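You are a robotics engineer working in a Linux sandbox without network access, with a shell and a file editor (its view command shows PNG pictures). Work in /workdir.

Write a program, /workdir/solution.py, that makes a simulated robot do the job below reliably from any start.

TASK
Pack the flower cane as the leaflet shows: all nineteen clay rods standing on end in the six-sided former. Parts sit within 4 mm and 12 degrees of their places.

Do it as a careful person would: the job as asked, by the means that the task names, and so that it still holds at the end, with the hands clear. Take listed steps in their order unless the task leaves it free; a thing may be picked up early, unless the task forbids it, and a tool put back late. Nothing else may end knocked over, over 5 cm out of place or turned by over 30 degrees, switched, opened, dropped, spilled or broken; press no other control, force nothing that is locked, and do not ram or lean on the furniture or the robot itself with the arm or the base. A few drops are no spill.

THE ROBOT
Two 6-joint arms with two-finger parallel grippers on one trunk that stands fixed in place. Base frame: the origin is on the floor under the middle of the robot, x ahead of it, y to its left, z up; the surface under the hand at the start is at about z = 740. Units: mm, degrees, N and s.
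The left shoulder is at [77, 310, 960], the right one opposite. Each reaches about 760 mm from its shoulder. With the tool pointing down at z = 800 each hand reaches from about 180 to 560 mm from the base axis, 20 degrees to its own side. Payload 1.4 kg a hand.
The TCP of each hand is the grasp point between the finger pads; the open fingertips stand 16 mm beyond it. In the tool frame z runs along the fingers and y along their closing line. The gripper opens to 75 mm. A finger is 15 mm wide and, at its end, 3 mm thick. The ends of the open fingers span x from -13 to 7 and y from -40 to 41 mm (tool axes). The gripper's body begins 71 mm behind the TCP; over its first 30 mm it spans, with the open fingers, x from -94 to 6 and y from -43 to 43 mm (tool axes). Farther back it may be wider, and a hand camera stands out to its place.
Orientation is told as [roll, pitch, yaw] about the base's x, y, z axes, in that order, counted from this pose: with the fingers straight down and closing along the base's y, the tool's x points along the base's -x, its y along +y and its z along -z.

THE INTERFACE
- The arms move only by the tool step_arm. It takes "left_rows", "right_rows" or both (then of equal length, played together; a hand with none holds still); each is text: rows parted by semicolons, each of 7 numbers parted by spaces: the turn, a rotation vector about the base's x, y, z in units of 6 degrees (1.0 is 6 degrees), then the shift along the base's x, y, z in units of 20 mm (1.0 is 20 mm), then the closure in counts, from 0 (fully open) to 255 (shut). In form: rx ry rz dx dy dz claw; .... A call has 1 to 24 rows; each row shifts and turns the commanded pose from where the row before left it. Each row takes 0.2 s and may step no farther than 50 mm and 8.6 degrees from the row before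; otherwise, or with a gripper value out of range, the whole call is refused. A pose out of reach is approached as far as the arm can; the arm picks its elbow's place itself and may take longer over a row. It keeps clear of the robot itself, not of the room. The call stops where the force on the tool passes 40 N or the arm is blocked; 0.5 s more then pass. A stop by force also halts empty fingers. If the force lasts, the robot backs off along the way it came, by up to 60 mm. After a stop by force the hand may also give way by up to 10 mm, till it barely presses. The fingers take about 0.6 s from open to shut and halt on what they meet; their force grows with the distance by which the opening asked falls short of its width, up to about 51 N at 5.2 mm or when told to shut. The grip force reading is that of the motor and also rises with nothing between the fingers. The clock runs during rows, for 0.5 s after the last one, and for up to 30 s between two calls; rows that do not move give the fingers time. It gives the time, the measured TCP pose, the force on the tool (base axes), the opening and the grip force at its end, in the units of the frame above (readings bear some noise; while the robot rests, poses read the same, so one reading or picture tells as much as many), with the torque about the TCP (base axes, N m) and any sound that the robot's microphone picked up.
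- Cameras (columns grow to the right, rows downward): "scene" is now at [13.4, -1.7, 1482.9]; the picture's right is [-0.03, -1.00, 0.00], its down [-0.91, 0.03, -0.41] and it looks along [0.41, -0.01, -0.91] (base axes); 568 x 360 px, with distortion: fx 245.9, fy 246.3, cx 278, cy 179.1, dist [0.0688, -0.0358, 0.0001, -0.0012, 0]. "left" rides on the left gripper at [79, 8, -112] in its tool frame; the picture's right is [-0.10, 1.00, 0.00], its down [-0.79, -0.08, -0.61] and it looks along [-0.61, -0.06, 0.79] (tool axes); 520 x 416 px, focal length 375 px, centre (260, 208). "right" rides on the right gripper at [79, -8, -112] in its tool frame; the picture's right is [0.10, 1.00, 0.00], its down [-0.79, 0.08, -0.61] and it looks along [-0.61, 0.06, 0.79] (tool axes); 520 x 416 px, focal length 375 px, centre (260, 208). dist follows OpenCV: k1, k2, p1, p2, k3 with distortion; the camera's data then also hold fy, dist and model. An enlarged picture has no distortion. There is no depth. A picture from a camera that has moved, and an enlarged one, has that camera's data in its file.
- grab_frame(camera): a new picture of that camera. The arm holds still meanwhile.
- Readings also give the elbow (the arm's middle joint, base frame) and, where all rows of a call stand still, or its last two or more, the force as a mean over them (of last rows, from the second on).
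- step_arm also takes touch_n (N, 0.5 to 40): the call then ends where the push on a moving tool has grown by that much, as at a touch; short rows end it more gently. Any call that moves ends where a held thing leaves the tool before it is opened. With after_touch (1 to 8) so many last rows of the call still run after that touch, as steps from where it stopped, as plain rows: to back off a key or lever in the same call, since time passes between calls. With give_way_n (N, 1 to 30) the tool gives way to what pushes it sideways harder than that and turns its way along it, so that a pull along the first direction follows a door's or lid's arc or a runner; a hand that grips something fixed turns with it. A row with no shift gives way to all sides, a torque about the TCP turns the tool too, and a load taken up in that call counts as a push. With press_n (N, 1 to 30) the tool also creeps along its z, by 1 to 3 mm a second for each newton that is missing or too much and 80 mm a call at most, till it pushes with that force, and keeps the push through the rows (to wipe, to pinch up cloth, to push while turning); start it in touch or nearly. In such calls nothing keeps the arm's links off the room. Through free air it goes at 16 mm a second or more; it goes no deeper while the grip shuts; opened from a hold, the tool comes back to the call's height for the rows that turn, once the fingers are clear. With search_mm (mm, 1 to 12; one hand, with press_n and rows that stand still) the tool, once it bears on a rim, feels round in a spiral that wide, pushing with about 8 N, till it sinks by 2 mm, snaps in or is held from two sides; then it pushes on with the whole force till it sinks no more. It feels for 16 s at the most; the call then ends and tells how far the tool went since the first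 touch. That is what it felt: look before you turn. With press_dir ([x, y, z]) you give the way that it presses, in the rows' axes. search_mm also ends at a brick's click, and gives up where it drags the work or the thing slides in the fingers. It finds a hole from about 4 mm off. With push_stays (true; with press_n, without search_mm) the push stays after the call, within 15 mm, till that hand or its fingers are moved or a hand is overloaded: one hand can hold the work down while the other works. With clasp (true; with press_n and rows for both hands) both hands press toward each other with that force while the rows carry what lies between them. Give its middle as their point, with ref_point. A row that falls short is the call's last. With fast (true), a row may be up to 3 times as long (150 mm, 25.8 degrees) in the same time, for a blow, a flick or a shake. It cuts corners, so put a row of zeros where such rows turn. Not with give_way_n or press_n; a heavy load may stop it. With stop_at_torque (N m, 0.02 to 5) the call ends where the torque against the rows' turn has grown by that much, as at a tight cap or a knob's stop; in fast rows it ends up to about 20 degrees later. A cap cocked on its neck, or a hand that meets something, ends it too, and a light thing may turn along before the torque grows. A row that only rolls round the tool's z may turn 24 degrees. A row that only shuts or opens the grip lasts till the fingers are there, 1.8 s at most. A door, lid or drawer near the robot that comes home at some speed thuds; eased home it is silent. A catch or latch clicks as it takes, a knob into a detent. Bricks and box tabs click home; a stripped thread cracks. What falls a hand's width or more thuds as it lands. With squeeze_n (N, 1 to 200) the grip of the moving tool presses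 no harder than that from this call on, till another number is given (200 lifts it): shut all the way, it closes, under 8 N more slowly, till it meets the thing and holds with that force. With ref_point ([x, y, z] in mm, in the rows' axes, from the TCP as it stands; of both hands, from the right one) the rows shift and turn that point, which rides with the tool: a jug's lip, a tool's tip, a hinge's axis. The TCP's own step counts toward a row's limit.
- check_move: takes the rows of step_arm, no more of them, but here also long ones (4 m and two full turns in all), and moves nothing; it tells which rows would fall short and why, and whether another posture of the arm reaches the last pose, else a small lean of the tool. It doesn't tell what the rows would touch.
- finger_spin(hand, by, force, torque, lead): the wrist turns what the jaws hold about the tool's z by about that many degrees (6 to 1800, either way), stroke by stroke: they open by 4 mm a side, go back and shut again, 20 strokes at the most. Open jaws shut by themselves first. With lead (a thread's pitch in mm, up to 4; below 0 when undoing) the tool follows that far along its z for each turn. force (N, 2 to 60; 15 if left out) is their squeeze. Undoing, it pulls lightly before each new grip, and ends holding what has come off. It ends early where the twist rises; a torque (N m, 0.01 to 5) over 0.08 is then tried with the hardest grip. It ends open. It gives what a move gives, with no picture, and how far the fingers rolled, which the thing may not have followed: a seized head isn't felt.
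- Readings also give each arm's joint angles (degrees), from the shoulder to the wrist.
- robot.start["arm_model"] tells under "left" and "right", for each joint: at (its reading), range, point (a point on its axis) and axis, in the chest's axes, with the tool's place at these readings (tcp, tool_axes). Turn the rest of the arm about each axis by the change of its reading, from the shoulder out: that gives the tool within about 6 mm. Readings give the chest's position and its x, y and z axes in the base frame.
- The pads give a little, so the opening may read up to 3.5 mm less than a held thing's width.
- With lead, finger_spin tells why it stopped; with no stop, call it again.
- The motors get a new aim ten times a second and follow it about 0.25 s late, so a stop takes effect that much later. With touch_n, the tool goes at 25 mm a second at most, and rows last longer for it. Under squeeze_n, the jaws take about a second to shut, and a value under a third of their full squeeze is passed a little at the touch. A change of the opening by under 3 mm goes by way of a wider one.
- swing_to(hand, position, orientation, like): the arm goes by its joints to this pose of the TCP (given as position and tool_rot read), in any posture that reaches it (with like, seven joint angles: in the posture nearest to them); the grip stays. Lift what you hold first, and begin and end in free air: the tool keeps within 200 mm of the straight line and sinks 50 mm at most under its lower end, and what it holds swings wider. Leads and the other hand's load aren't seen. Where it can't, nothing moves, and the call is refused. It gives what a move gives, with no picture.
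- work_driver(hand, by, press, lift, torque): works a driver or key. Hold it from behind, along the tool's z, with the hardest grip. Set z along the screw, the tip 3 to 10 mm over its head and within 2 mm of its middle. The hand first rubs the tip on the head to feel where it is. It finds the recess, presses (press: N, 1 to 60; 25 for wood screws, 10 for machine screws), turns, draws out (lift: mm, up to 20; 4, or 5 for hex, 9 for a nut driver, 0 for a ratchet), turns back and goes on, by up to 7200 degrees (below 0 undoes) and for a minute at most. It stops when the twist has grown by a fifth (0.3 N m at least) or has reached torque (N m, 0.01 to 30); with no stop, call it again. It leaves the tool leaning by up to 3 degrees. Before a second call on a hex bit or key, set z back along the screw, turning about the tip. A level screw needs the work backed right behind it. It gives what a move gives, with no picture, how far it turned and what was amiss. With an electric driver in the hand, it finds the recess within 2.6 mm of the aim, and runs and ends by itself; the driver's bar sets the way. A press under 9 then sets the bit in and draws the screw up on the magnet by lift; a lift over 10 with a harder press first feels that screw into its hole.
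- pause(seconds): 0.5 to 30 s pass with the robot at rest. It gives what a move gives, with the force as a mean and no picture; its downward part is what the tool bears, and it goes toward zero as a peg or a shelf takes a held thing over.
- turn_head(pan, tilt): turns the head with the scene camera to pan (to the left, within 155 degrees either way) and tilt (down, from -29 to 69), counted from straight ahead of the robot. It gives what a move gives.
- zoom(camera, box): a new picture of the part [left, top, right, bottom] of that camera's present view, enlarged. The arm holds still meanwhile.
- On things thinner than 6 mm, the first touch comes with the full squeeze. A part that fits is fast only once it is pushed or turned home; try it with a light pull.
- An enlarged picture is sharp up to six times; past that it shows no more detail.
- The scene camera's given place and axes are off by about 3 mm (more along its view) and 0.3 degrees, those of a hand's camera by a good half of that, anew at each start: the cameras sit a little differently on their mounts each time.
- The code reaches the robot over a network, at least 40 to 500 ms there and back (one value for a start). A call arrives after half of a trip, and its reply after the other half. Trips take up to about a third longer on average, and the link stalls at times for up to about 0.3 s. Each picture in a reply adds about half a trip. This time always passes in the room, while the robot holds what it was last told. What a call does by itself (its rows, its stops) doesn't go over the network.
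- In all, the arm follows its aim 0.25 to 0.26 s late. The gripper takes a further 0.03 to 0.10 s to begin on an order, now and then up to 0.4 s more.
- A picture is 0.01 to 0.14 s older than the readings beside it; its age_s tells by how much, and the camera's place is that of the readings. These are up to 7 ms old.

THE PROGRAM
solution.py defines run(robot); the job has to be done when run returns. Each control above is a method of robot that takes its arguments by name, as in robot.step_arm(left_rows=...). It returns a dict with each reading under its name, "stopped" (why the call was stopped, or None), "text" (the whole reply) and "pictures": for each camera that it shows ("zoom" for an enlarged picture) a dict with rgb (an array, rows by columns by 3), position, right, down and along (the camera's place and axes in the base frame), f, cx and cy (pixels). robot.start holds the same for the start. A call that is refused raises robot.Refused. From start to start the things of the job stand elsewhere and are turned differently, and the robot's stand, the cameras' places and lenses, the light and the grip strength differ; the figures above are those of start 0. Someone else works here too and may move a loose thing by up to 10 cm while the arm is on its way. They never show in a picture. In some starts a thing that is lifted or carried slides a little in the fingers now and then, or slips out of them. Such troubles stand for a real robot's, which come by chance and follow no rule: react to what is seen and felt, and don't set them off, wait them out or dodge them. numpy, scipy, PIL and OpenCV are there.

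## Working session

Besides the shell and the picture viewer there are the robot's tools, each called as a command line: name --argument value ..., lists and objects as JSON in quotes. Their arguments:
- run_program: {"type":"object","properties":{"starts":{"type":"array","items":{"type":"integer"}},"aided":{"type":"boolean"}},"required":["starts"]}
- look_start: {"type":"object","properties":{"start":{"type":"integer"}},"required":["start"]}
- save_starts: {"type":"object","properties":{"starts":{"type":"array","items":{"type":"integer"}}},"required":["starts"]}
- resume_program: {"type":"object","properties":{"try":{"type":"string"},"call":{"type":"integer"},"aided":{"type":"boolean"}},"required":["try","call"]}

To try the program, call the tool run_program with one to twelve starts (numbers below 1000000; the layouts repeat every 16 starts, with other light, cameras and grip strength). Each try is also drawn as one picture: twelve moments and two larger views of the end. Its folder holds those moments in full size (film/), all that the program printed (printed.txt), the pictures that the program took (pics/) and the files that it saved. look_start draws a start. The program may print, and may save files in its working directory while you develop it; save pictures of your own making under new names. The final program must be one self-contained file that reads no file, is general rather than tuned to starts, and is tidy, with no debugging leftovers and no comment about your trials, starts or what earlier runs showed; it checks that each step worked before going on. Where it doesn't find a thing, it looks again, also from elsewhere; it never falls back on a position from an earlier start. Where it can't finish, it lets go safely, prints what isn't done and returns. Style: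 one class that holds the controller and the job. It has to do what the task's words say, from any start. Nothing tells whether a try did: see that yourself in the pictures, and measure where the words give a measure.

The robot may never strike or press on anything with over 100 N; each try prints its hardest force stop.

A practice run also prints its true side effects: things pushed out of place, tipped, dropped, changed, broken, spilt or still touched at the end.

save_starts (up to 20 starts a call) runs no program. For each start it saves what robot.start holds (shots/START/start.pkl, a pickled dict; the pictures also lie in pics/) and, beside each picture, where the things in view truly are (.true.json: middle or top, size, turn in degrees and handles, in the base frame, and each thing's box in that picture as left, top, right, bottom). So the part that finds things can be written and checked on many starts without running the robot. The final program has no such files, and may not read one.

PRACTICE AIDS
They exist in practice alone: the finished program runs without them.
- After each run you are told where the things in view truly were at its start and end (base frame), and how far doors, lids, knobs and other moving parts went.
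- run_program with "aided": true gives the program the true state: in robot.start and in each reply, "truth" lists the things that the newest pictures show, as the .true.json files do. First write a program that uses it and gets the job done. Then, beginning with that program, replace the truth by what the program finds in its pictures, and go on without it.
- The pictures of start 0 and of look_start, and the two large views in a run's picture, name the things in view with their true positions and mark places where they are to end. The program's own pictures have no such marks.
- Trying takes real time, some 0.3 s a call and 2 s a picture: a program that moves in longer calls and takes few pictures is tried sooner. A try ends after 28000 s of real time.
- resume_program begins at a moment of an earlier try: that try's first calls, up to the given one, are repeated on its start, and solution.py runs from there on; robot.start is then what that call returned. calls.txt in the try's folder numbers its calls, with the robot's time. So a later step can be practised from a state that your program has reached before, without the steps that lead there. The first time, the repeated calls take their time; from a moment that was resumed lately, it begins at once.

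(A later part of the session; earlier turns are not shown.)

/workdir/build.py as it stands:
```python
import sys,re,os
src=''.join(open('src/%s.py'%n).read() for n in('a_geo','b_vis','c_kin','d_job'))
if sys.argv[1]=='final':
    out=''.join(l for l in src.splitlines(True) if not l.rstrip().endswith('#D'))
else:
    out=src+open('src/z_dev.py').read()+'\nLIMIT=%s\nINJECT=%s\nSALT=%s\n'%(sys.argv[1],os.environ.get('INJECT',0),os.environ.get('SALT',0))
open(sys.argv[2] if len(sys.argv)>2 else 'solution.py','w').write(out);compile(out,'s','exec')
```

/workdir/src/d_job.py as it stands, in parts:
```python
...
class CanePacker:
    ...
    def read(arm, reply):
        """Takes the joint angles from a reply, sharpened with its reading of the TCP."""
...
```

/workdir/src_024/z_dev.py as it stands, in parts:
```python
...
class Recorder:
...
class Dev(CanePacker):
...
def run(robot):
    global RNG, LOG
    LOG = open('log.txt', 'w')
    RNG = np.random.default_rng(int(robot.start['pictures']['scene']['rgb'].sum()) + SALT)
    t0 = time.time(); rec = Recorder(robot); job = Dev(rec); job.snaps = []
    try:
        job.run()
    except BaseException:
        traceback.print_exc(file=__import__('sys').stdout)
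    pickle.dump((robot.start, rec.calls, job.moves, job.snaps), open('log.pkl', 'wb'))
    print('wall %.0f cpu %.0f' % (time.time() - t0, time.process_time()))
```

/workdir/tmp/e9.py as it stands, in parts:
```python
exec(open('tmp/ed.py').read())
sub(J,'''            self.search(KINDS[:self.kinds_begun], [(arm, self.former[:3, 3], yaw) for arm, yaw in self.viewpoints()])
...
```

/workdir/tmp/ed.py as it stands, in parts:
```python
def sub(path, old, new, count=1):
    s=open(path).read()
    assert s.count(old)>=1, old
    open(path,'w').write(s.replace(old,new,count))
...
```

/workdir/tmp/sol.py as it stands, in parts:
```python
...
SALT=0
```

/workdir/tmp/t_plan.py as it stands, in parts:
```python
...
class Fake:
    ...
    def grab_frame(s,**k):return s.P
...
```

```bash
cd /workdir && sed -n 520,830p src/d_job.py
```

```text
                slots = self.inspect(arm, slots)
        for slot in slots:
            slot.rod.sure = False

    def lost(self, kind):
        return self.missing(kind) + sum(slot.kind == kind and not slot.rod.sure for slot in self.packed())

    def search(self, kinds, views):
        """Looks with the hands' cameras, from each (arm, target, yaw) in turn, until no rod of these kinds is lost."""
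        for arm, target, yaw in views:
            if any(self.lost(kind) > 0 for kind in kinds) and self.face(arm, target, yaw):
                view = self.look(arm)
                if np.linalg.norm(target[:2] - self.former[:2, 3]) < 60:
                    self.sight_former(arm, view)
                for kind in kinds:
                    for pixel in blobs_of(self.unknown_clay(view, kind), 150)[:4]:
                        if self.lost(kind) > 0:
                            self.sight_stray(arm, kind, [on_level(view, pixel, z) for z in (TILE_Z + 12, FLOOR_Z + 40)])

    def search_former(self, kinds):
        self.search(sorted(kinds, key=KINDS.index), [(arm, self.former[:3, 3], yaw) for arm, yaw in self.viewpoints()])

    def search_table(self, kind):
        """Sweeps the table for a rod that the head's camera hasn't found. A vain sweep weighs as several setbacks."""
        self.search([kind], [(self.arms[y < 0], np.array([x, y, TILE_Z]), 30 * (self.setbacks % 3 - 1))
                             for y in range(540, -541, -180) for x in (300, 450, 600)])
        self.misses = []
        self.setbacks += 7 * (not self.stock(kind))

    def sight_stray(self, arm, kind, places):
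        """Looks closely at clay that no known rod accounts for. A rod that stands near a slot counts as in it."""
        view = self.look(arm, places[0] + box(-50 * np.ones(3), 50 * np.ones(3)))
        slots = [slot for slot in self.slots if slot.kind == kind and not (slot.rod and slot.rod.sure)]
        others = [planes @ invert(self.former) for planes in FORMER.solids]
        others += [planes @ invert(rod.pose) for rod in self.rods() if rod.sure for planes in RODS[rod.kind].solids]
        fit = fit_askew(view, self.unknown_clay(view, kind), kind, places, 16, others)
        self.log("  stray", kind, round(fit.support, 2), fit.count, round(tilt_of(fit.pose)), fit.pose[:3, 3])  #D
        self.draw(view, RODS[kind], fit.pose, others)  #D
        rod = make_rod(kind, pale_inward(view, kind, fit.pose, fit.pose))
        silhouette = paint(np.zeros_like(view.covered), shows(view, carry(rod.pose, RODS[kind].corners)))
        in_sight = (silhouette & view.covered).sum() < .4 * silhouette.sum()
        resting_on_something = TABLE_Z - 9 < heights(kind, rod.pose)[0] < FLOOR_Z + 6 + 2 * HALF * self.in_former(rod)
        self.log("  overlap", overlap(kind, rod.pose, others), in_sight)  #D
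        if not (convincing(fit) and in_sight and resting_on_something and overlap(kind, rod.pose, others) < 3.5):
            return
        for other in self.stock(kind) + [slot.rod for slot in self.packed() if slot.rod.sure]:
            if np.linalg.norm(other.pose[:3, 3] - rod.pose[:3, 3]) < (13 if other.sure else 20):
                if not other.sure and fit.support > .75:
                    other.pose = rod.pose
                return
        for slot in slots:
            step = difference(rod.pose, self.former @ slot.place)
            if np.linalg.norm(step[:3]) < 11 and tilt_of(rod.pose) < 35 and (kind == "centre" or abs(step[5]) < 30):
                slot.rod, rod.sure = rod, True
                return
        self.loose.append(rod)
        if self.missing(kind) < 0:
            min((slot for slot in slots if slot.rod), key=lambda slot: apart(slot.rod.pose, rod.pose)).rod = None

    # ------------------------------------------------------------ planning

    def open_slots(self):
        """The slots that may be filled next. Petals go round the ring, so that only the last is tight."""
        empty = [slot for slot in self.slots if not slot.rod]
        empty = [slot for slot in empty if slot.kind == empty[0].kind]
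        placed = [slot.place for slot in self.slots if slot.rod and slot.kind == "petal"]
        if empty and empty[0].kind == "petal" and placed:
            return [slot for slot in empty if any(apart(slot.place, other) < 25 for other in placed)]
        return empty

    def room_for(self, arm, poses, gap, without, ground):
        """The room that the hand has at these poses."""
        points = self.obstacles(without)
        near = points[np.linalg.norm(points[:, None, :2] - poses[:, :2, 3], axis=2).min(1) < 260]
        return clearance(hand_solids(arm, gap), poses, near, ground)

    @staticmethod
    def wariness(arm, poses):
        """Poses like those at which a step went wrong cost more."""
        return sum(3 * ((apart(poses, failed) < 25) & (np.linalg.norm(difference(poses, failed)[:, 3:], axis=1) < 25))
                   for failed in arm.failures)

    def grip_costs(self, arm, poses, widths, play, without, ground, costs):
        """Adds the cost of tight room to the costs of hand poses."""
        costs = costs + self.wariness(arm, poses)
        for width in np.unique(widths.round()):
            k = np.flatnonzero(np.isfinite(costs) & (widths.round() == width))
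            if len(k):
                room = np.minimum(*(self.room_for(arm, poses[k], gap, without, ground) for gap in (width, width + play)))
                costs[k] += np.where(room > 1, (np.maximum(5 - room, 0) / 3) ** 2, np.inf)
        return costs

    def pick_costs(self, arm, rod, grips, play):
        poses = rod.pose @ grips.poses
        costs = np.maximum(strain(arm, poses), strain(arm, raised(poses, 45))) + grips.costs + .5 * lean_cost(poses)
        return self.grip_costs(arm, poses, grips.widths, play, rod, heights(rod.kind, rod.pose)[0], costs)

    def slot_costs(self, arm, slot, grips):
        """For each grip: the cost of filling the slot with it, the rod's pose there, and how far it falls. Only
        fillers leave the fingers room to go down. The others slide the last way between their neighbours, which
        should keep them from tipping along the pads."""
        turns = np.arange(0, 360, 15) if slot.kind == "centre" else np.zeros(1)
        places = self.former @ slot.place @ pose(spin(2, turns))
        poses = places[:, None] @ grips.poses
        costs = np.maximum(strain(arm, raised(poses, 5)), strain(arm, raised(poses, 50))) + lean_cost(poses)
        best, each = costs.argmin(0), np.arange(len(grips.poses))
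        poses, costs, drops = poses[best, each], costs[best, each] + grips.costs, np.ones(len(best))
        if slot.kind != "filler":
            drops = grip_depths(grips) + 1.8
            others = [(s.kind, s.place) for s in self.slots if s.rod]
            along = 3 * unit(np.cross(grips.poses[:, :3, 1], UP))[:, :2]
            costs += 9 * (np.maximum(*(room_around(slot.kind, slot.place, others, a) for a in (along, -along))) > -.3)
        poses[:, 2, 3] += drops + 2
        return self.grip_costs(arm, poses, grips.widths, TIGHT_PLAY, None, FLOOR_Z, costs), places[best], drops

    def stages(self, rod, slot):
        """Frames on the table at which a rod can be put down on the way to its slot, and the ways it can rest in
        them, each with the cost of what is then left to do and the leans at which it may be let go. A lying rod
        may be laid where it is easier to stand up. A filler needs its wings up for that, and from its broad side
        it gets there in two rolls."""
        others = [other.pose for other in self.loose if other is not rod]
        spots = [s for s in self.spots if all(np.linalg.norm(s[:2] - T[:2, 3]) > 45 for T in others)]
        frames = np.array([pose(spin(2, yaw), s) for s in spots for yaw in range(0, 360, 30)]).reshape(-1, 4, 4)
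        upright = shift(z=HALF)
        grips = grips_on(make_rod(rod.kind, upright))
        left = 30 + np.abs(frames[:, 1, 3] - self.former[1, 3]) / 20
        for arm in self.arms:
            costs = self.slot_costs(arm, slot, grips)[0]
            k = np.argsort(costs)[:40]
            poses = frames[:, None] @ upright @ grips.poses[k]
            left = np.minimum(left, (strain(arm, poses) + .5 * lean_cost(poses) + costs[k]).min(1))
        rests = [(rest, left, (0,) if stands(rod.pose) else (0, -4, 4, -8, 8)) for rest in (upright, upright @ END_OVER_END)]
        if stands(rod.pose) or not spots:
            return frames, rests
        side = min(RODS[rod.kind].rests, key=lambda a: rod.pose[2, :3] @ spin(2, a)[:, 0])
        more = self.leaning_costs(rod, frames, 0) + left.min() + 2 * STAGING_COST
        if rod.kind != "filler":
            return frames, rests + [(resting(rod.kind, side), more, (0,))]
        rests.append((resting("filler", 180), more, (0, -12, 12)))
        if side == 0:
            rests += [(resting("filler", slant), np.full(len(frames), more.min() + STAGING_COST), (-55, -45, 45, 55))
                      for slant in RODS["filler"].rests[2:]]
            rests.append((resting("filler", 0), self.leaning_costs(rod, frames, 90) + more.min() + 4 * STAGING_COST, (0,)))
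        return frames, rests

    def leaning_costs(self, rod, frames, yaw):
        """What it costs to take the rod in each frame with a hand that leans far toward this yaw or away from it."""
        best = np.full(len(frames), np.inf)
        for arm, turn in itertools.product(self.arms, (yaw, yaw + 180)):
            poses = frames @ level_pose(turn, 42, (0, 0, 6))
            costs = strain(arm, poses)
            costs[np.argsort(costs)[120:]] = np.inf
            best = np.minimum(best, self.grip_costs(arm, poses, np.full(len(poses), 30), JAW_PLAY, rod, TABLE_Z, costs))
        return best

    def best_staging(self, arm, rod, grips, costs, frames, rests):
        """The cheapest way to put a rod down: its cost, the grip's index, and the rod's poses when it is let go
        and at rest."""
        options = [(np.inf, None, None, None)]
        low_parts = np.vstack([corners for corners, extra in hand_solids(arm, 30) if extra == 5])
        toll = (STAGING_COST + apart(frames, rod.pose) / 400
                + sum(4 * (apart(frames, other.pose) < 65) for other in self.loose if other is not rod))
        for rest, left, lean, most in [(rest, left, lean, max(1, *leans)) for rest, left, leans in rests for lean in leans]:
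            hands = rest @ grips.poses @ pose(spin(1, lean))
            hands[:, 2, 3] -= carry(hands @ invert(grips.poses), RODS[rod.kind].corners)[..., 2].min(1)
            usable = (carry(hands, low_parts)[..., 2].min(1) > 13) & (hands[:, 2, 2] < -.5) & (np.abs(hands[:, 2, 1]) < .3)
            k = np.argsort(np.where(usable, costs, np.inf))[:80]
            k = k[usable[k] & np.isfinite(costs[k])]
            if len(k) and len(frames):
                poses = frames[:, None] @ hands[k]
                total = strain(arm, poses) + .3 * lean_cost(poses) + costs[k] + (left + toll)[:, None] + 1.8 * (lean / most) ** 2
                i, j = np.unravel_index(np.argsort(total, axis=None)[:150], total.shape)
                total = self.grip_costs(arm, poses[i, j], grips.widths[k[j]], JAW_PLAY, rod, TABLE_Z, total[i, j])
                i, j = i[total.argmin()], j[total.argmin()]
                options.append((total.min(), k[j], poses[i, j] @ invert(grips.poses[k[j]]), frames[i] @ rest))
        return min(options, key=lambda option: option[0])

    def plan(self, slot, rods, hand=None, play=JAW_PLAY):
        """The cheapest way to bring one of the rods nearer to the slot, or None. Grips near the given hand pose
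        come first. Only where they have no room do the fingers open less."""
        plans, picks = [], []
        upright = grips_on(make_rod(slot.kind, np.eye(4)))
        for arm in self.arms:
            there = self.slot_costs(arm, slot, upright)[0]
            for rod in rods:
                grips = grips_on(rod)
                costs = self.pick_costs(arm, rod, grips, play) + .5 * arm.parked
                if hand is not None:
                    costs += np.minimum(np.linalg.norm(difference(rod.pose @ grips.poses, hand)[:, 3:], axis=1) / 12, 2.5) + 2 * arm.parked
                picks.append((arm, rod, grips, costs))
                if stands(rod.pose):
                    plans.append(((costs + there).min(), arm, rod, grips, (costs + there).argmin(), True))
        if min((p[0] for p in plans), default=np.inf) > STAGING_COST + 1.5:
            for arm, rod, grips, costs in sorted(picks, key=lambda p: p[3].min())[:3]:
                cost, k, _, _ = self.best_staging(arm, rod, grips, costs, *self.stages(rod, slot))
                plans.append((cost, arm, rod, grips, k, False))
        if not any(np.isfinite(p[0]) for p in plans):
            return self.plan(slot, rods, hand, TIGHT_PLAY) if play > TIGHT_PLAY else None
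        cost, arm, rod, grips, k, direct = min(plans, key=lambda p: p[0])
        self.log("plan", slot.kind, round(heading(slot.place)), arm.side, rod.pose[:3, 3], "cost %.1f width %.1f play %d" % (cost, grips.widths[k], play), direct, "tilt %.0f" % np.degrees(np.arcsin(-(rod.pose @ grips.poses[k])[2, 0])))  #D
        return Record(arm=arm, rod=rod, grip=grips.poses[k], width=grips.widths[k], gap=grips.widths[k] + play, direct=direct)

    def plan_removal(self, slot):
        """The plan for the rod in this slot, as if it were a loose one."""
        self.unpack(slot)
        plan = self.plan(slot, self.loose[-1:])
        slot.rod = self.loose.pop()
        return plan

    def next_slot(self):
        """The hardest of the open slots, since each rod that is placed leaves less room; but first one for a rod
        that has fallen into the former out of its turn."""
        slots = self.open_slots()
        for rod in self.loose:
            if self.in_former(rod) and rod.kind != slots[0].kind:
                return self.empty_slot(rod.kind)
        grips = grips_on(make_rod(slots[0].kind, np.eye(4)))
        return max(slots, key=lambda slot: min(self.slot_costs(arm, slot, grips)[0].min() for arm in self.arms))

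    def way_in(self, slot, place):
        """Where the rod goes down with the most room, how much room that is, and where it is then pushed to."""
        back = invert(self.former)
        others = [(s.kind, back @ s.rod.pose) for s in self.slots if s.rod and apart(s.rod.pose, place) < 60]
        offsets = np.stack(np.meshgrid(np.arange(-7, 3.1, .2), np.arange(-5, 5.1, .2)), -1).reshape(-1, 2)
        room = room_around(slot.kind, back @ place, others, offsets)
        k = (np.minimum(room, 2.4) - .12 * np.linalg.norm(offsets, axis=1)).argmax()
        seat = offsets[k] if slot.kind == "centre" else (SEATING[slot.kind][0], offsets[k, 1] * (room[k] < 1.2))
        return place @ shift(*offsets[k]), room[k], place @ shift(*seat)

    def offset(self, slot):
        """A packed rod's shift outward, aside and up from its place, its tilt, and its turn."""
        T = invert(self.former @ slot.place) @ slot.rod.pose
        return *T[:3, 3], tilt_of(T), heading(T) * (slot.kind != "centre")

    def fault(self, slot):
        """How badly a packed rod sits, as a share of what is put up with."""
        outward, *rest = self.offset(slot)
        return (np.r_[-outward, outward, np.abs(rest)] / (LAST_FAULTS if self.slots[-1].rod else FAULTS[slot.kind])).max()

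    def best_touch(self, poses, costs, tests):
        """The cheapest of these hand poses in the former, with its cost and the arm. Each test is a gap, a rise
        and a rod to leave out, at which the hand needs room."""
        options = []
        for arm in self.arms:
            total = (costs + np.maximum(strain(arm, poses), strain(arm, raised(poses, 32))) + .5 * lean_cost(poses)
                     + self.wariness(arm, poses) + arm.parked)
            k = np.argsort(total)[:250]
            room = np.min([self.room_for(arm, raised(poses[k], rise), gap, rod, FLOOR_Z) for gap, rise, rod in tests], 0)
            total = total[k] + np.where(room > -1.5, np.maximum(2 - room, 0) ** 2, np.inf)
            options.append((total.min(), arm, poses[k[total.argmin()]]))
        return min(options, key=lambda option: option[0])

    def plan_pinch(self, slot):
        """The cost, the arm, the hand's pose and the opening for closing the fingers across a packed rod."""
        middle, width = PINCHES[slot.kind]
        frame = self.former @ slot.place @ shift(middle)
        inmost = carry(invert(frame) @ slot.rod.pose, RODS[slot.kind].corners)[:, 0].min()
        gap = min(max(-2 * inmost, width) + 6, 75)
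        grips = grips_on(make_rod("leaf", np.eye(4))).poses
        grips = grips[np.abs(grips[:, 0, 1]) > .99]
        moves = list(itertools.product((0, -2.5, 2.5), (1, 3, 4.5)))
        poses = np.vstack([frame @ shift(0, aside, rise) @ grips for aside, rise in moves])
        costs = np.repeat([.1 * abs(aside) + .3 * rise for aside, rise in moves], len(grips))
        return *self.best_touch(poses, costs, [(gap, 0, None), (width + 3, 0, slot.rod)]), gap

    def plan_tamp(self, slot):
        """The same for pressing a packed rod down with the shut fingertips."""
        poses = raised(self.former @ slot.place, 6) @ grips_on(make_rod("centre", np.eye(4))).poses
        return *self.best_touch(poses, np.zeros(len(poses)), [(0, 6, slot.rod)]), 0

    # ------------------------------------------------------------ handling

    def take(self, slot, plan):
        """Looks at the planned rod from above and picks it up; across a lying one, the fingertips go down till
        they touch. Gives the plan that was followed, or None if the rod turns out to leave the fingers no room."""
        rod = plan.rod
        for _ in range(5):
            arm, goal = plan.arm, rod.pose @ plan.grip
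            above = max(heights(rod.kind, rod.pose)[1], TILE_Z + 2 * HALF - 12) - carry(goal, FINGER[0])[:, 2].min()
            self.travel(arm, raised(goal, above + 10 + 2 * math.sqrt(doubt(arm, goal)[2, 2])), plan.gap)
            self.sight_rod(arm, rod)
            plan = self.plan(slot, [rod], hand_pose(arm))
            if not plan:
                return None
            goal = rod.pose @ plan.grip
            step = difference(goal, hand_pose(arm))
            if plan.arm is arm and np.linalg.norm(step[:2]) < 12 and np.linalg.norm(step[3:]) < 14 and abs(arm.gap - plan.gap) < 3:
                break
        else:
            raise RuntimeError(f"the {rod.kind} rod can't be approached")
        above = max(heights(rod.kind, rod.pose)[1], TILE_Z + 2 * HALF - 12) - carry(goal, FINGER[0])[:, 2].min()
        level = pose(spin(2, math.degrees(math.atan2(-goal[0, 1], goal[1, 1]))), goal[:3, 3])
        self.resync(arm)
        self.settle(arm, make_aim(raised(goal, above + 5), raised(level, above + 5), 2.5, 1.5, 4, 1.5, 2, 1.5), 3)
        if stands(rod.pose) or abs(plan.grip[2, 1]) > .3:
            self.settle(arm, make_aim(goal, level, 1.6, 1.3, 1.1, 1.2, 2, 1.5), 4)
        else:
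            self.settle(arm, make_aim(raised(goal, 6), raised(level, 6), 1.6, 1.6, 2, 1, 2, 1.5), 3, False)
            self.glide(arm, make_aim(raised(goal, -3.5), level, 1.6, 1.6, 1, 1, 2, 1.5), False)
        seat = invert(hand_pose(arm)) @ rod.pose
        self.jaws(arm, 0)
        self.log("  grip", arm.gap, round(plan.width, 1))  #D
        if not plan.width - 6 < arm.gap < plan.width + 4:
            raise RuntimeError(f"the fingers didn't close on the {rod.kind} rod")
        self.loose = [other for other in self.loose if other is not rod]
        planned = invert(plan.grip)
        planned[[0, 2], 3] = seat[[0, 2], 3]
        arm.held = Record(kind=rod.kind, pose=planned, source=rod)
        self.reach(arm, raised(goal, 20), raised(goal, 45), stride=15)
        if not self.sight_held(arm, True):
            raise RuntimeError(f"the {rod.kind} rod can't be made out in the fingers")
```

```bash
cd /workdir && sed -n 830,1103p src/d_job.py
```

```text
            raise RuntimeError(f"the {rod.kind} rod can't be made out in the fingers")
        return plan

    def let_go(self, arm, gap):
        """Opens the fingers to this gap and lifts them clear."""
        hand, arm.held = hand_pose(arm), None
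        self.jaws(arm, gap)
        self.reach(arm, raised(hand, 14), raised(hand, 32), stride=12)

    @staticmethod
    def held_grip(arm):
        return Record(poses=invert(arm.held.pose)[None], widths=np.array([arm.gap + .4]), costs=np.zeros(1))

    def set_down(self, arm, slot):
        """Puts the held rod on the table, turned so that it can be taken on toward its slot, or else as it hangs."""
        kind, source = arm.held.kind, arm.held.source
        frames, rests = self.stages(source, slot)
        for hanging in level_pose(0, np.arange(-40, 41, 20), (0, 0, 0)) @ arm.held.pose:
            rest = pose(hanging[:3, :3], -UP * heights(kind, pose(hanging[:3, :3]))[0])
            rests.append((rest, np.full(len(frames), 50 + rest[2, 3]), (0,)))
        cost, _, place, rest = self.best_staging(arm, source, self.held_grip(arm), np.zeros(1), frames, rests)
        if not np.isfinite(cost):
            raise RuntimeError(f"there is nowhere to put the {kind} rod down")
        self.log("set down", place[:3, 3], round(cost, 1), "stands", stands(rest), "lean", np.linalg.norm(difference(place, rest)[3:]))  #D
        self.travel(arm, raised(place, 45) @ invert(arm.held.pose))
        self.check_held(arm, self.look(arm))
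        self.settle(arm, make_aim(raised(place, 8) @ invert(arm.held.pose), raised(place, 8), 4, 4, 4, 1.5, 1.5, 2), 3)
        hand = hand_pose(arm)
        self.reach(arm, raised(hand, TABLE_Z - 2.5 - heights(kind, hand @ arm.held.pose)[0]), stride=4, free=False)
        now, then = (carry(T, RODS[kind].corners) for T in (hand_pose(arm) @ arm.held.pose, rest))
        self.loose.append(make_rod(kind, shift(*(now - then)[now[:, 2].argmin(), :2]) @ rest))
        self.let_go(arm, arm.gap + JAW_PLAY)
        return self.loose[-1]

    def steer(self, arm, place, frame, bounds, tries):
        """Brings the held rod, or else the hand, to a pose over the former, with a look before and after each
        correction."""
        for turn in range(tries + 1):
            self.sight_all(arm)
            aim = make_aim(place @ invert(arm.held.pose) if arm.held else place, frame, *np.multiply(bounds, 1 + .1 * turn))
            self.log("  steer", turn, self.miss(arm, aim) * aim.bounds)  #D
            if turn == tries or np.abs(self.miss(arm, aim)).max() <= 1:
                return
            self.settle(arm, aim, 3)

    def enter(self, arm, entry, room):
        """Lowers the held rod past its neighbours' tops. Tells whether it went in; if not, it is lifted off them."""
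        def frame(place):
            return pose(spin(2, arm.reading[0]), place[:3, 3] - HALF * UP)

        over, inside = raised(entry, 2 * HALF + 5), raised(entry, 2 * HALF - 7)
        side = float(np.clip(.5 * room, .45, 1.1))
        self.steer(arm, over, frame(over), (3, side, 3, .9, 2, 1.2), 4)
        self.glide(arm, make_aim(inside @ invert(arm.held.pose), frame(inside), .6, 1, 1.5, 2, 1, 2), room > 1.8)
        self.sight_all(arm)
        left = difference(hand_pose(arm) @ arm.held.pose, inside)
        self.log("  entered", left)  #D
        if left[2] > 3.6:
            self.reach(arm, raised(hand_pose(arm), 9), stride=6)
        return left[2] <= 3.6

    def seat(self, arm, slot, entry, place, room):
        """Lowers the held rod to where it is let go, pushing it outward. If it rides up or jams on the way, it is
        drawn back for another run."""
        def aim_at(T, bounds):
            return make_aim(T @ invert(arm.held.pose), T, *bounds)

        drop = self.slot_costs(arm, slot, self.held_grip(arm))[2][0]
        low, place = raised(entry, drop + 5), raised(place, drop)
        bounds, high = np.array((*SEATING[slot.kind][1:], 1.4, 1.5, 1.5, 1.5)), False
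        for turn in range(7):
            if high or turn in (0, 3):
                self.glide(arm, aim_at(low, (1, 1, 1.5, 1.5, 1.5, 1.5)), room > 1.8 and not turn)
                self.glide(arm, aim_at(place, bounds), False)
            else:
                self.settle(arm, aim_at(place, bounds), 2, False)
            self.sight_all(arm)
            miss = self.miss(arm, aim_at(place, bounds))
            self.log("  steer", turn, miss * bounds)  #D
            high = miss[2] * bounds[2] < -2.2
            if not high and (turn >= 5 or np.abs(miss).max() <= 1 + .14 * turn):
                return
        raise RuntimeError(f"the {slot.kind} rod doesn't go down")

    def insert(self, arm, slot):
        """Lowers the held rod where its slot has room, seats it and lets it go. Tells whether the grip allowed that."""
        self.resync(arm)
        for attempt in range(14):
            grip = self.held_grip(arm)
            cost, place, drop = (value[0] for value in self.slot_costs(arm, slot, grip))
            if not (np.isfinite(cost) and 3.5 < grip_depths(grip)[0] < (17 if slot.kind == "filler" else 12)):
                return False
            entry, room, seat = self.way_in(slot, place)
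            self.log("insert cost %.1f drop %.1f room %.1f" % (cost, drop, room), (invert(place) @ entry)[:2, 3], (invert(place) @ seat)[:2, 3])  #D
            if not attempt:
                self.travel(arm, raised(entry, 2 * HALF + 12) @ invert(arm.held.pose))
            if self.enter(arm, entry, room):
                break
        else:
            raise RuntimeError(f"the {slot.kind} rod doesn't go in")
        self.seat(arm, slot, entry, seat, room)
        T = hand_pose(arm) @ arm.held.pose
        self.log("  release", difference(invert(place) @ T, np.eye(4)), "depth", grip_depths(self.held_grip(arm)))  #D
        slot.rod = make_rod(slot.kind, pose(spin(2, heading(T)), (*T[:2, 3], FLOOR_Z + HALF)))
        self.let_go(arm, arm.gap + TIGHT_PLAY)
        self.inspect(arm, self.packed())
        return True

    def unpack(self, slot):
        """From now on the rod in this slot counts as a loose one."""
        self.loose.append(slot.rod)
        slot.rod = None

    def mend(self, slot):
        """Rights a packed rod that sits badly. Where there is room, it is taken out and put in anew. Else the fingers
        close across it, centred on where it belongs; or, if it stands high or that hasn't helped, they press it down."""
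        rod = slot.rod
        slot.mends += 1
        high = heights(slot.kind, rod.pose)[0] > FLOOR_Z + 3
        if slot.kind in ("filler", "leaf") and slot.mends < 3 and (plan := self.plan_removal(slot)) and plan.direct:
            self.log("MEND repack", slot.kind, round(heading(slot.place)), np.array(self.offset(slot)))  #D
            self.unpack(slot)
            self.fill(slot)
            return
        cost, arm, goal, gap = (self.plan_tamp if (high != (slot.mends == 3) or slot.kind == "centre") else self.plan_pinch)(slot)
        if cost > 9:
            return
        self.log("MEND", slot.kind, round(heading(slot.place)), np.array(self.offset(slot)), arm.side, "cost %.1f gap %.1f" % (cost, gap), (invert(self.former @ slot.place) @ goal)[:3, 3], "tilt %.0f" % np.degrees(np.arcsin(-goal[2, 0])))  #D
        frame = pose((self.former @ slot.place)[:3, :3], goal[:3, 3])
        self.travel(arm, raised(goal, 24), gap)
        self.resync(arm)
        self.steer(arm, raised(goal, 17), raised(frame, 17), (1.2, 1.2, 3, 1.5, 1.5, 1.5), 2)
        self.glide(arm, make_aim(goal, frame, .6, 1, 1, 2, 2, 2), False)
        if gap:
            self.settle(arm, make_aim(goal, frame, .9, 2, 1.5, 2, 2, 2), 2, False)
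            self.jaws(arm, 0)
            self.log("  pinched", arm.gap, self.miss(arm, make_aim(goal, frame, 1, 1, 1, 1, 1, 1)))  #D
            rod.pose = self.former @ slot.place
        rod.sure = False
        self.let_go(arm, min(gap, arm.gap + TIGHT_PLAY))
        self.inspect(arm, self.packed())

    # ------------------------------------------------------------ the job as a whole

    def tidy(self):
        """Makes sure that nothing has strayed into the former and that the packed rods sit well. One that can't
        be righted in its slot is to be taken out again."""
        while True:
            self.review([slot for slot in self.packed() if not slot.rod.sure])
            self.search_former({slot.kind for slot in self.packed() + self.open_slots()})
            faulty = [slot for slot in self.packed() if slot.rod.sure and self.fault(slot) > 1 and slot.mends < 4]
            if not faulty:
                break
            self.mend(max(faulty, key=self.fault))
        for slot in self.packed():
            if tilt_of(slot.rod.pose) > 12 or apart(slot.rod.pose, self.former @ slot.place) > 6:
                self.unpack(slot)
                slot.mends = 0

    def make_room(self, rods):
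        """Puts away a rod that stands in the way of these, even a packed one if they have fallen into the former."""
        def distance(other):
            return min(apart(other.pose, rod.pose) for rod in rods)

        homes = [(rod, None) for rod in self.loose] + [(slot.rod, slot) for slot in self.packed() if self.in_former(rods[0])]
        for other, home in sorted(homes, key=lambda pair: distance(pair[0])):
            if 0 < distance(other) < 80:
                slot = home or self.empty_slot(other.kind)
                plan = self.plan_removal(home) if home else self.plan(slot, [other])
                self.log("MEND room", other.kind, bool(home), bool(plan))  #D
                if plan:
                    if home:
                        self.unpack(home)
                    if plan := self.take(slot, plan):
                        self.set_down(plan.arm, slot)
                        return
        raise RuntimeError(f"no {rods[0].kind} rod can be taken")

    def fill(self, slot):
        """Brings a rod to the slot, by way of the table where one grip won't do. It stays on the table if rods
        that come before it had to be taken out."""
        rods = [rod for rod in self.stock(slot.kind) if self.in_former(rod)] or self.stock(slot.kind)
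        if not rods:
            raise RuntimeError(f"a {slot.kind} rod isn't found")
        for _ in range(14):
            plan = self.plan(slot, rods)
            if not plan:
                self.make_room(rods)
            elif plan := self.take(slot, plan):
                due = self.open_slots()[0].kind == slot.kind
                if due and plan.direct and self.insert(plan.arm, slot):
                    return
                rods = [self.set_down(plan.arm, slot)]
                if not due:
                    return
        raise RuntimeError(f"the {slot.kind} rod can't be brought to its place")

    def free_hands(self):
        """Brings the hands back empty into free air after a step that went wrong. Fingers that are shut on
        something open only where it rests."""
        for arm in self.arms:
            if arm.held and heights(arm.held.kind, hand_pose(arm) @ arm.held.pose)[0] < TABLE_Z + 3:
                arm.held = None
            if arm.claw == 255 and arm.gap > EMPTY_GAP and not arm.held:
                self.jaws(arm, arm.gap + TIGHT_PLAY)
            rise = FLOOR_Z + 85 - hand_pose(arm)[2, 3]
            if rise > 0:
                self.reach(arm, raised(hand_pose(arm), min(rise, 40)), stride=10)
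            if arm.gap < EMPTY_GAP:
                arm.held = None
            if arm.held:
                self.sight_held(arm, False)
                self.set_down(arm, self.empty_slot(arm.held.kind))

    def pack(self):
        """Takes stock of the table and the former, packs what is left, and looks the whole cane over."""
        self.survey()
        for arm in self.arms:
            if not arm.calibrated:
                self.calibrate(arm)
        self.review(self.packed())
        self.search_former(KINDS)
        self.tidy()
        while self.open_slots():
            slot = self.next_slot()
            if not self.stock(slot.kind):
                self.search_table(slot.kind)
            self.fill(slot)
            if not self.open_slots():
                self.review(self.packed())
            self.tidy()

    def attempt(self, *steps):
        """Runs the steps and tells whether they went through. A setback is noted, with where the hands were."""
        try:
            for step in steps:
                step()
            return True
        except (RuntimeError, self.robot.Refused) as trouble:
            print(f"Setback: {trouble}.")
            self.log("TROUBLE", trouble)  #D
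            self.setbacks += 1
            for arm in self.arms:
                if not arm.parked:
                    arm.failures.append(hand_pose(arm))
            return False

    def report(self):
        """Prints what isn't done."""
        undone = []
        for slot in self.slots:
            if not slot.rod:
                undone.append(f"{slot.kind} not packed")
            elif not slot.rod.sure:
                undone.append(f"{slot.kind} not made out in its place")
            elif math.hypot(*self.offset(slot)[:3]) > 4 or math.hypot(*self.offset(slot)[3:]) > 12:
                undone.append(f"{slot.kind} out of its place")
        counts = [f"{undone.count(fault)} x {fault}" for fault in dict.fromkeys(undone)]
        print("Not done: " + "; ".join(counts) + "." if undone else "All nineteen rods stand in their places.")
        self.log("final", np.array([self.offset(s) for s in self.packed()] + [(0, 0, 0, 0, 0)]).__abs__().max(0), "mends", sum(s.mends for s in self.slots), "setbacks", self.setbacks)  #D

    def run(self):
        for arm in self.arms:
            self.resync(arm)
        while self.setbacks < SETBACKS and not self.attempt(self.free_hands, self.pack):
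            pass
        for _ in range(4):
            if self.attempt(self.free_hands, self.withdraw):
                break
        self.report()


def run(robot):
    CanePacker(robot).run()
```

```bash
cd /workdir && python - <<'E'
exec(open('tmp/ed.py').read())
sub('src/z_dev.py',"""    RNG = np.random.default_rng(int(robot.start['pictures']['scene']['rgb'].sum()) + SALT)
    t0 = time.time(); rec = Recorder(robot); job = Dev(rec); job.snaps = []
""","""    t0 = time.time(); rec = Recorder(robot)
    if not all(c in robot.start.get('pictures', {}) for c in ('scene', 'left', 'right')):
        pics = {}
        for c in ('scene', 'left', 'right'):
            r = robot.grab_frame(camera=c); pics[c] = r['pictures'][c]
        rec.start = dict(robot.start); rec.start.update({k: v for k, v in r.items() if k != 'pictures'}); rec.start['pictures'] = pics
        print(sorted(rec.start))
    RNG = np.random.default_rng(int(rec.start['pictures']['scene']['rgb'].sum()) + SALT)
    job = Dev(rec); job.snaps = []
""")
sub('src/z_dev.py',"pickle.dump((robot.start, rec.calls","pickle.dump((rec.start, rec.calls")
E
grep -n "start\[" src/*.py; python build.py 8; sed -n 465,476p runs/024_start209/calls.txt | cut -c1-160; ls runs | tail -12
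```

```text
src/d_job.py:58:        arm.camera = invert(tips) @ make_view(start["pictures"][side], arm.gains).pose
src/d_job.py:276:            wide = make_view(self.robot.start["pictures"][arm.side], arm.gains)
src/z_dev.py:61:        rec.start = dict(robot.start); rec.start.update({k: v for k, v in r.items() if k != 'pictures'}); rec.start['pictures'] = pics
src/z_dev.py:63:    RNG = np.random.default_rng(int(rec.start['pictures']['scene']['rgb'].sum()) + SALT)
465 1105.1 s step_arm
466 1106.0 s step_arm
467 1107.3 s step_arm
468 1110.6 s step_arm
469 1110.8 s zoom
470 1118.0 s step_arm
471 1123.7 s step_arm
472 1127.0 s step_arm
473 1128.3 s turn_head
474 1128.5 s grab_frame
475 1128.9 s zoom
476 1129.2 s zoom
023_start203
023_start204
023_start206
024_start208
024_start209
024_start213
024_start216
024_start218
024_start219
024_start220
024_start222
025_start209
```

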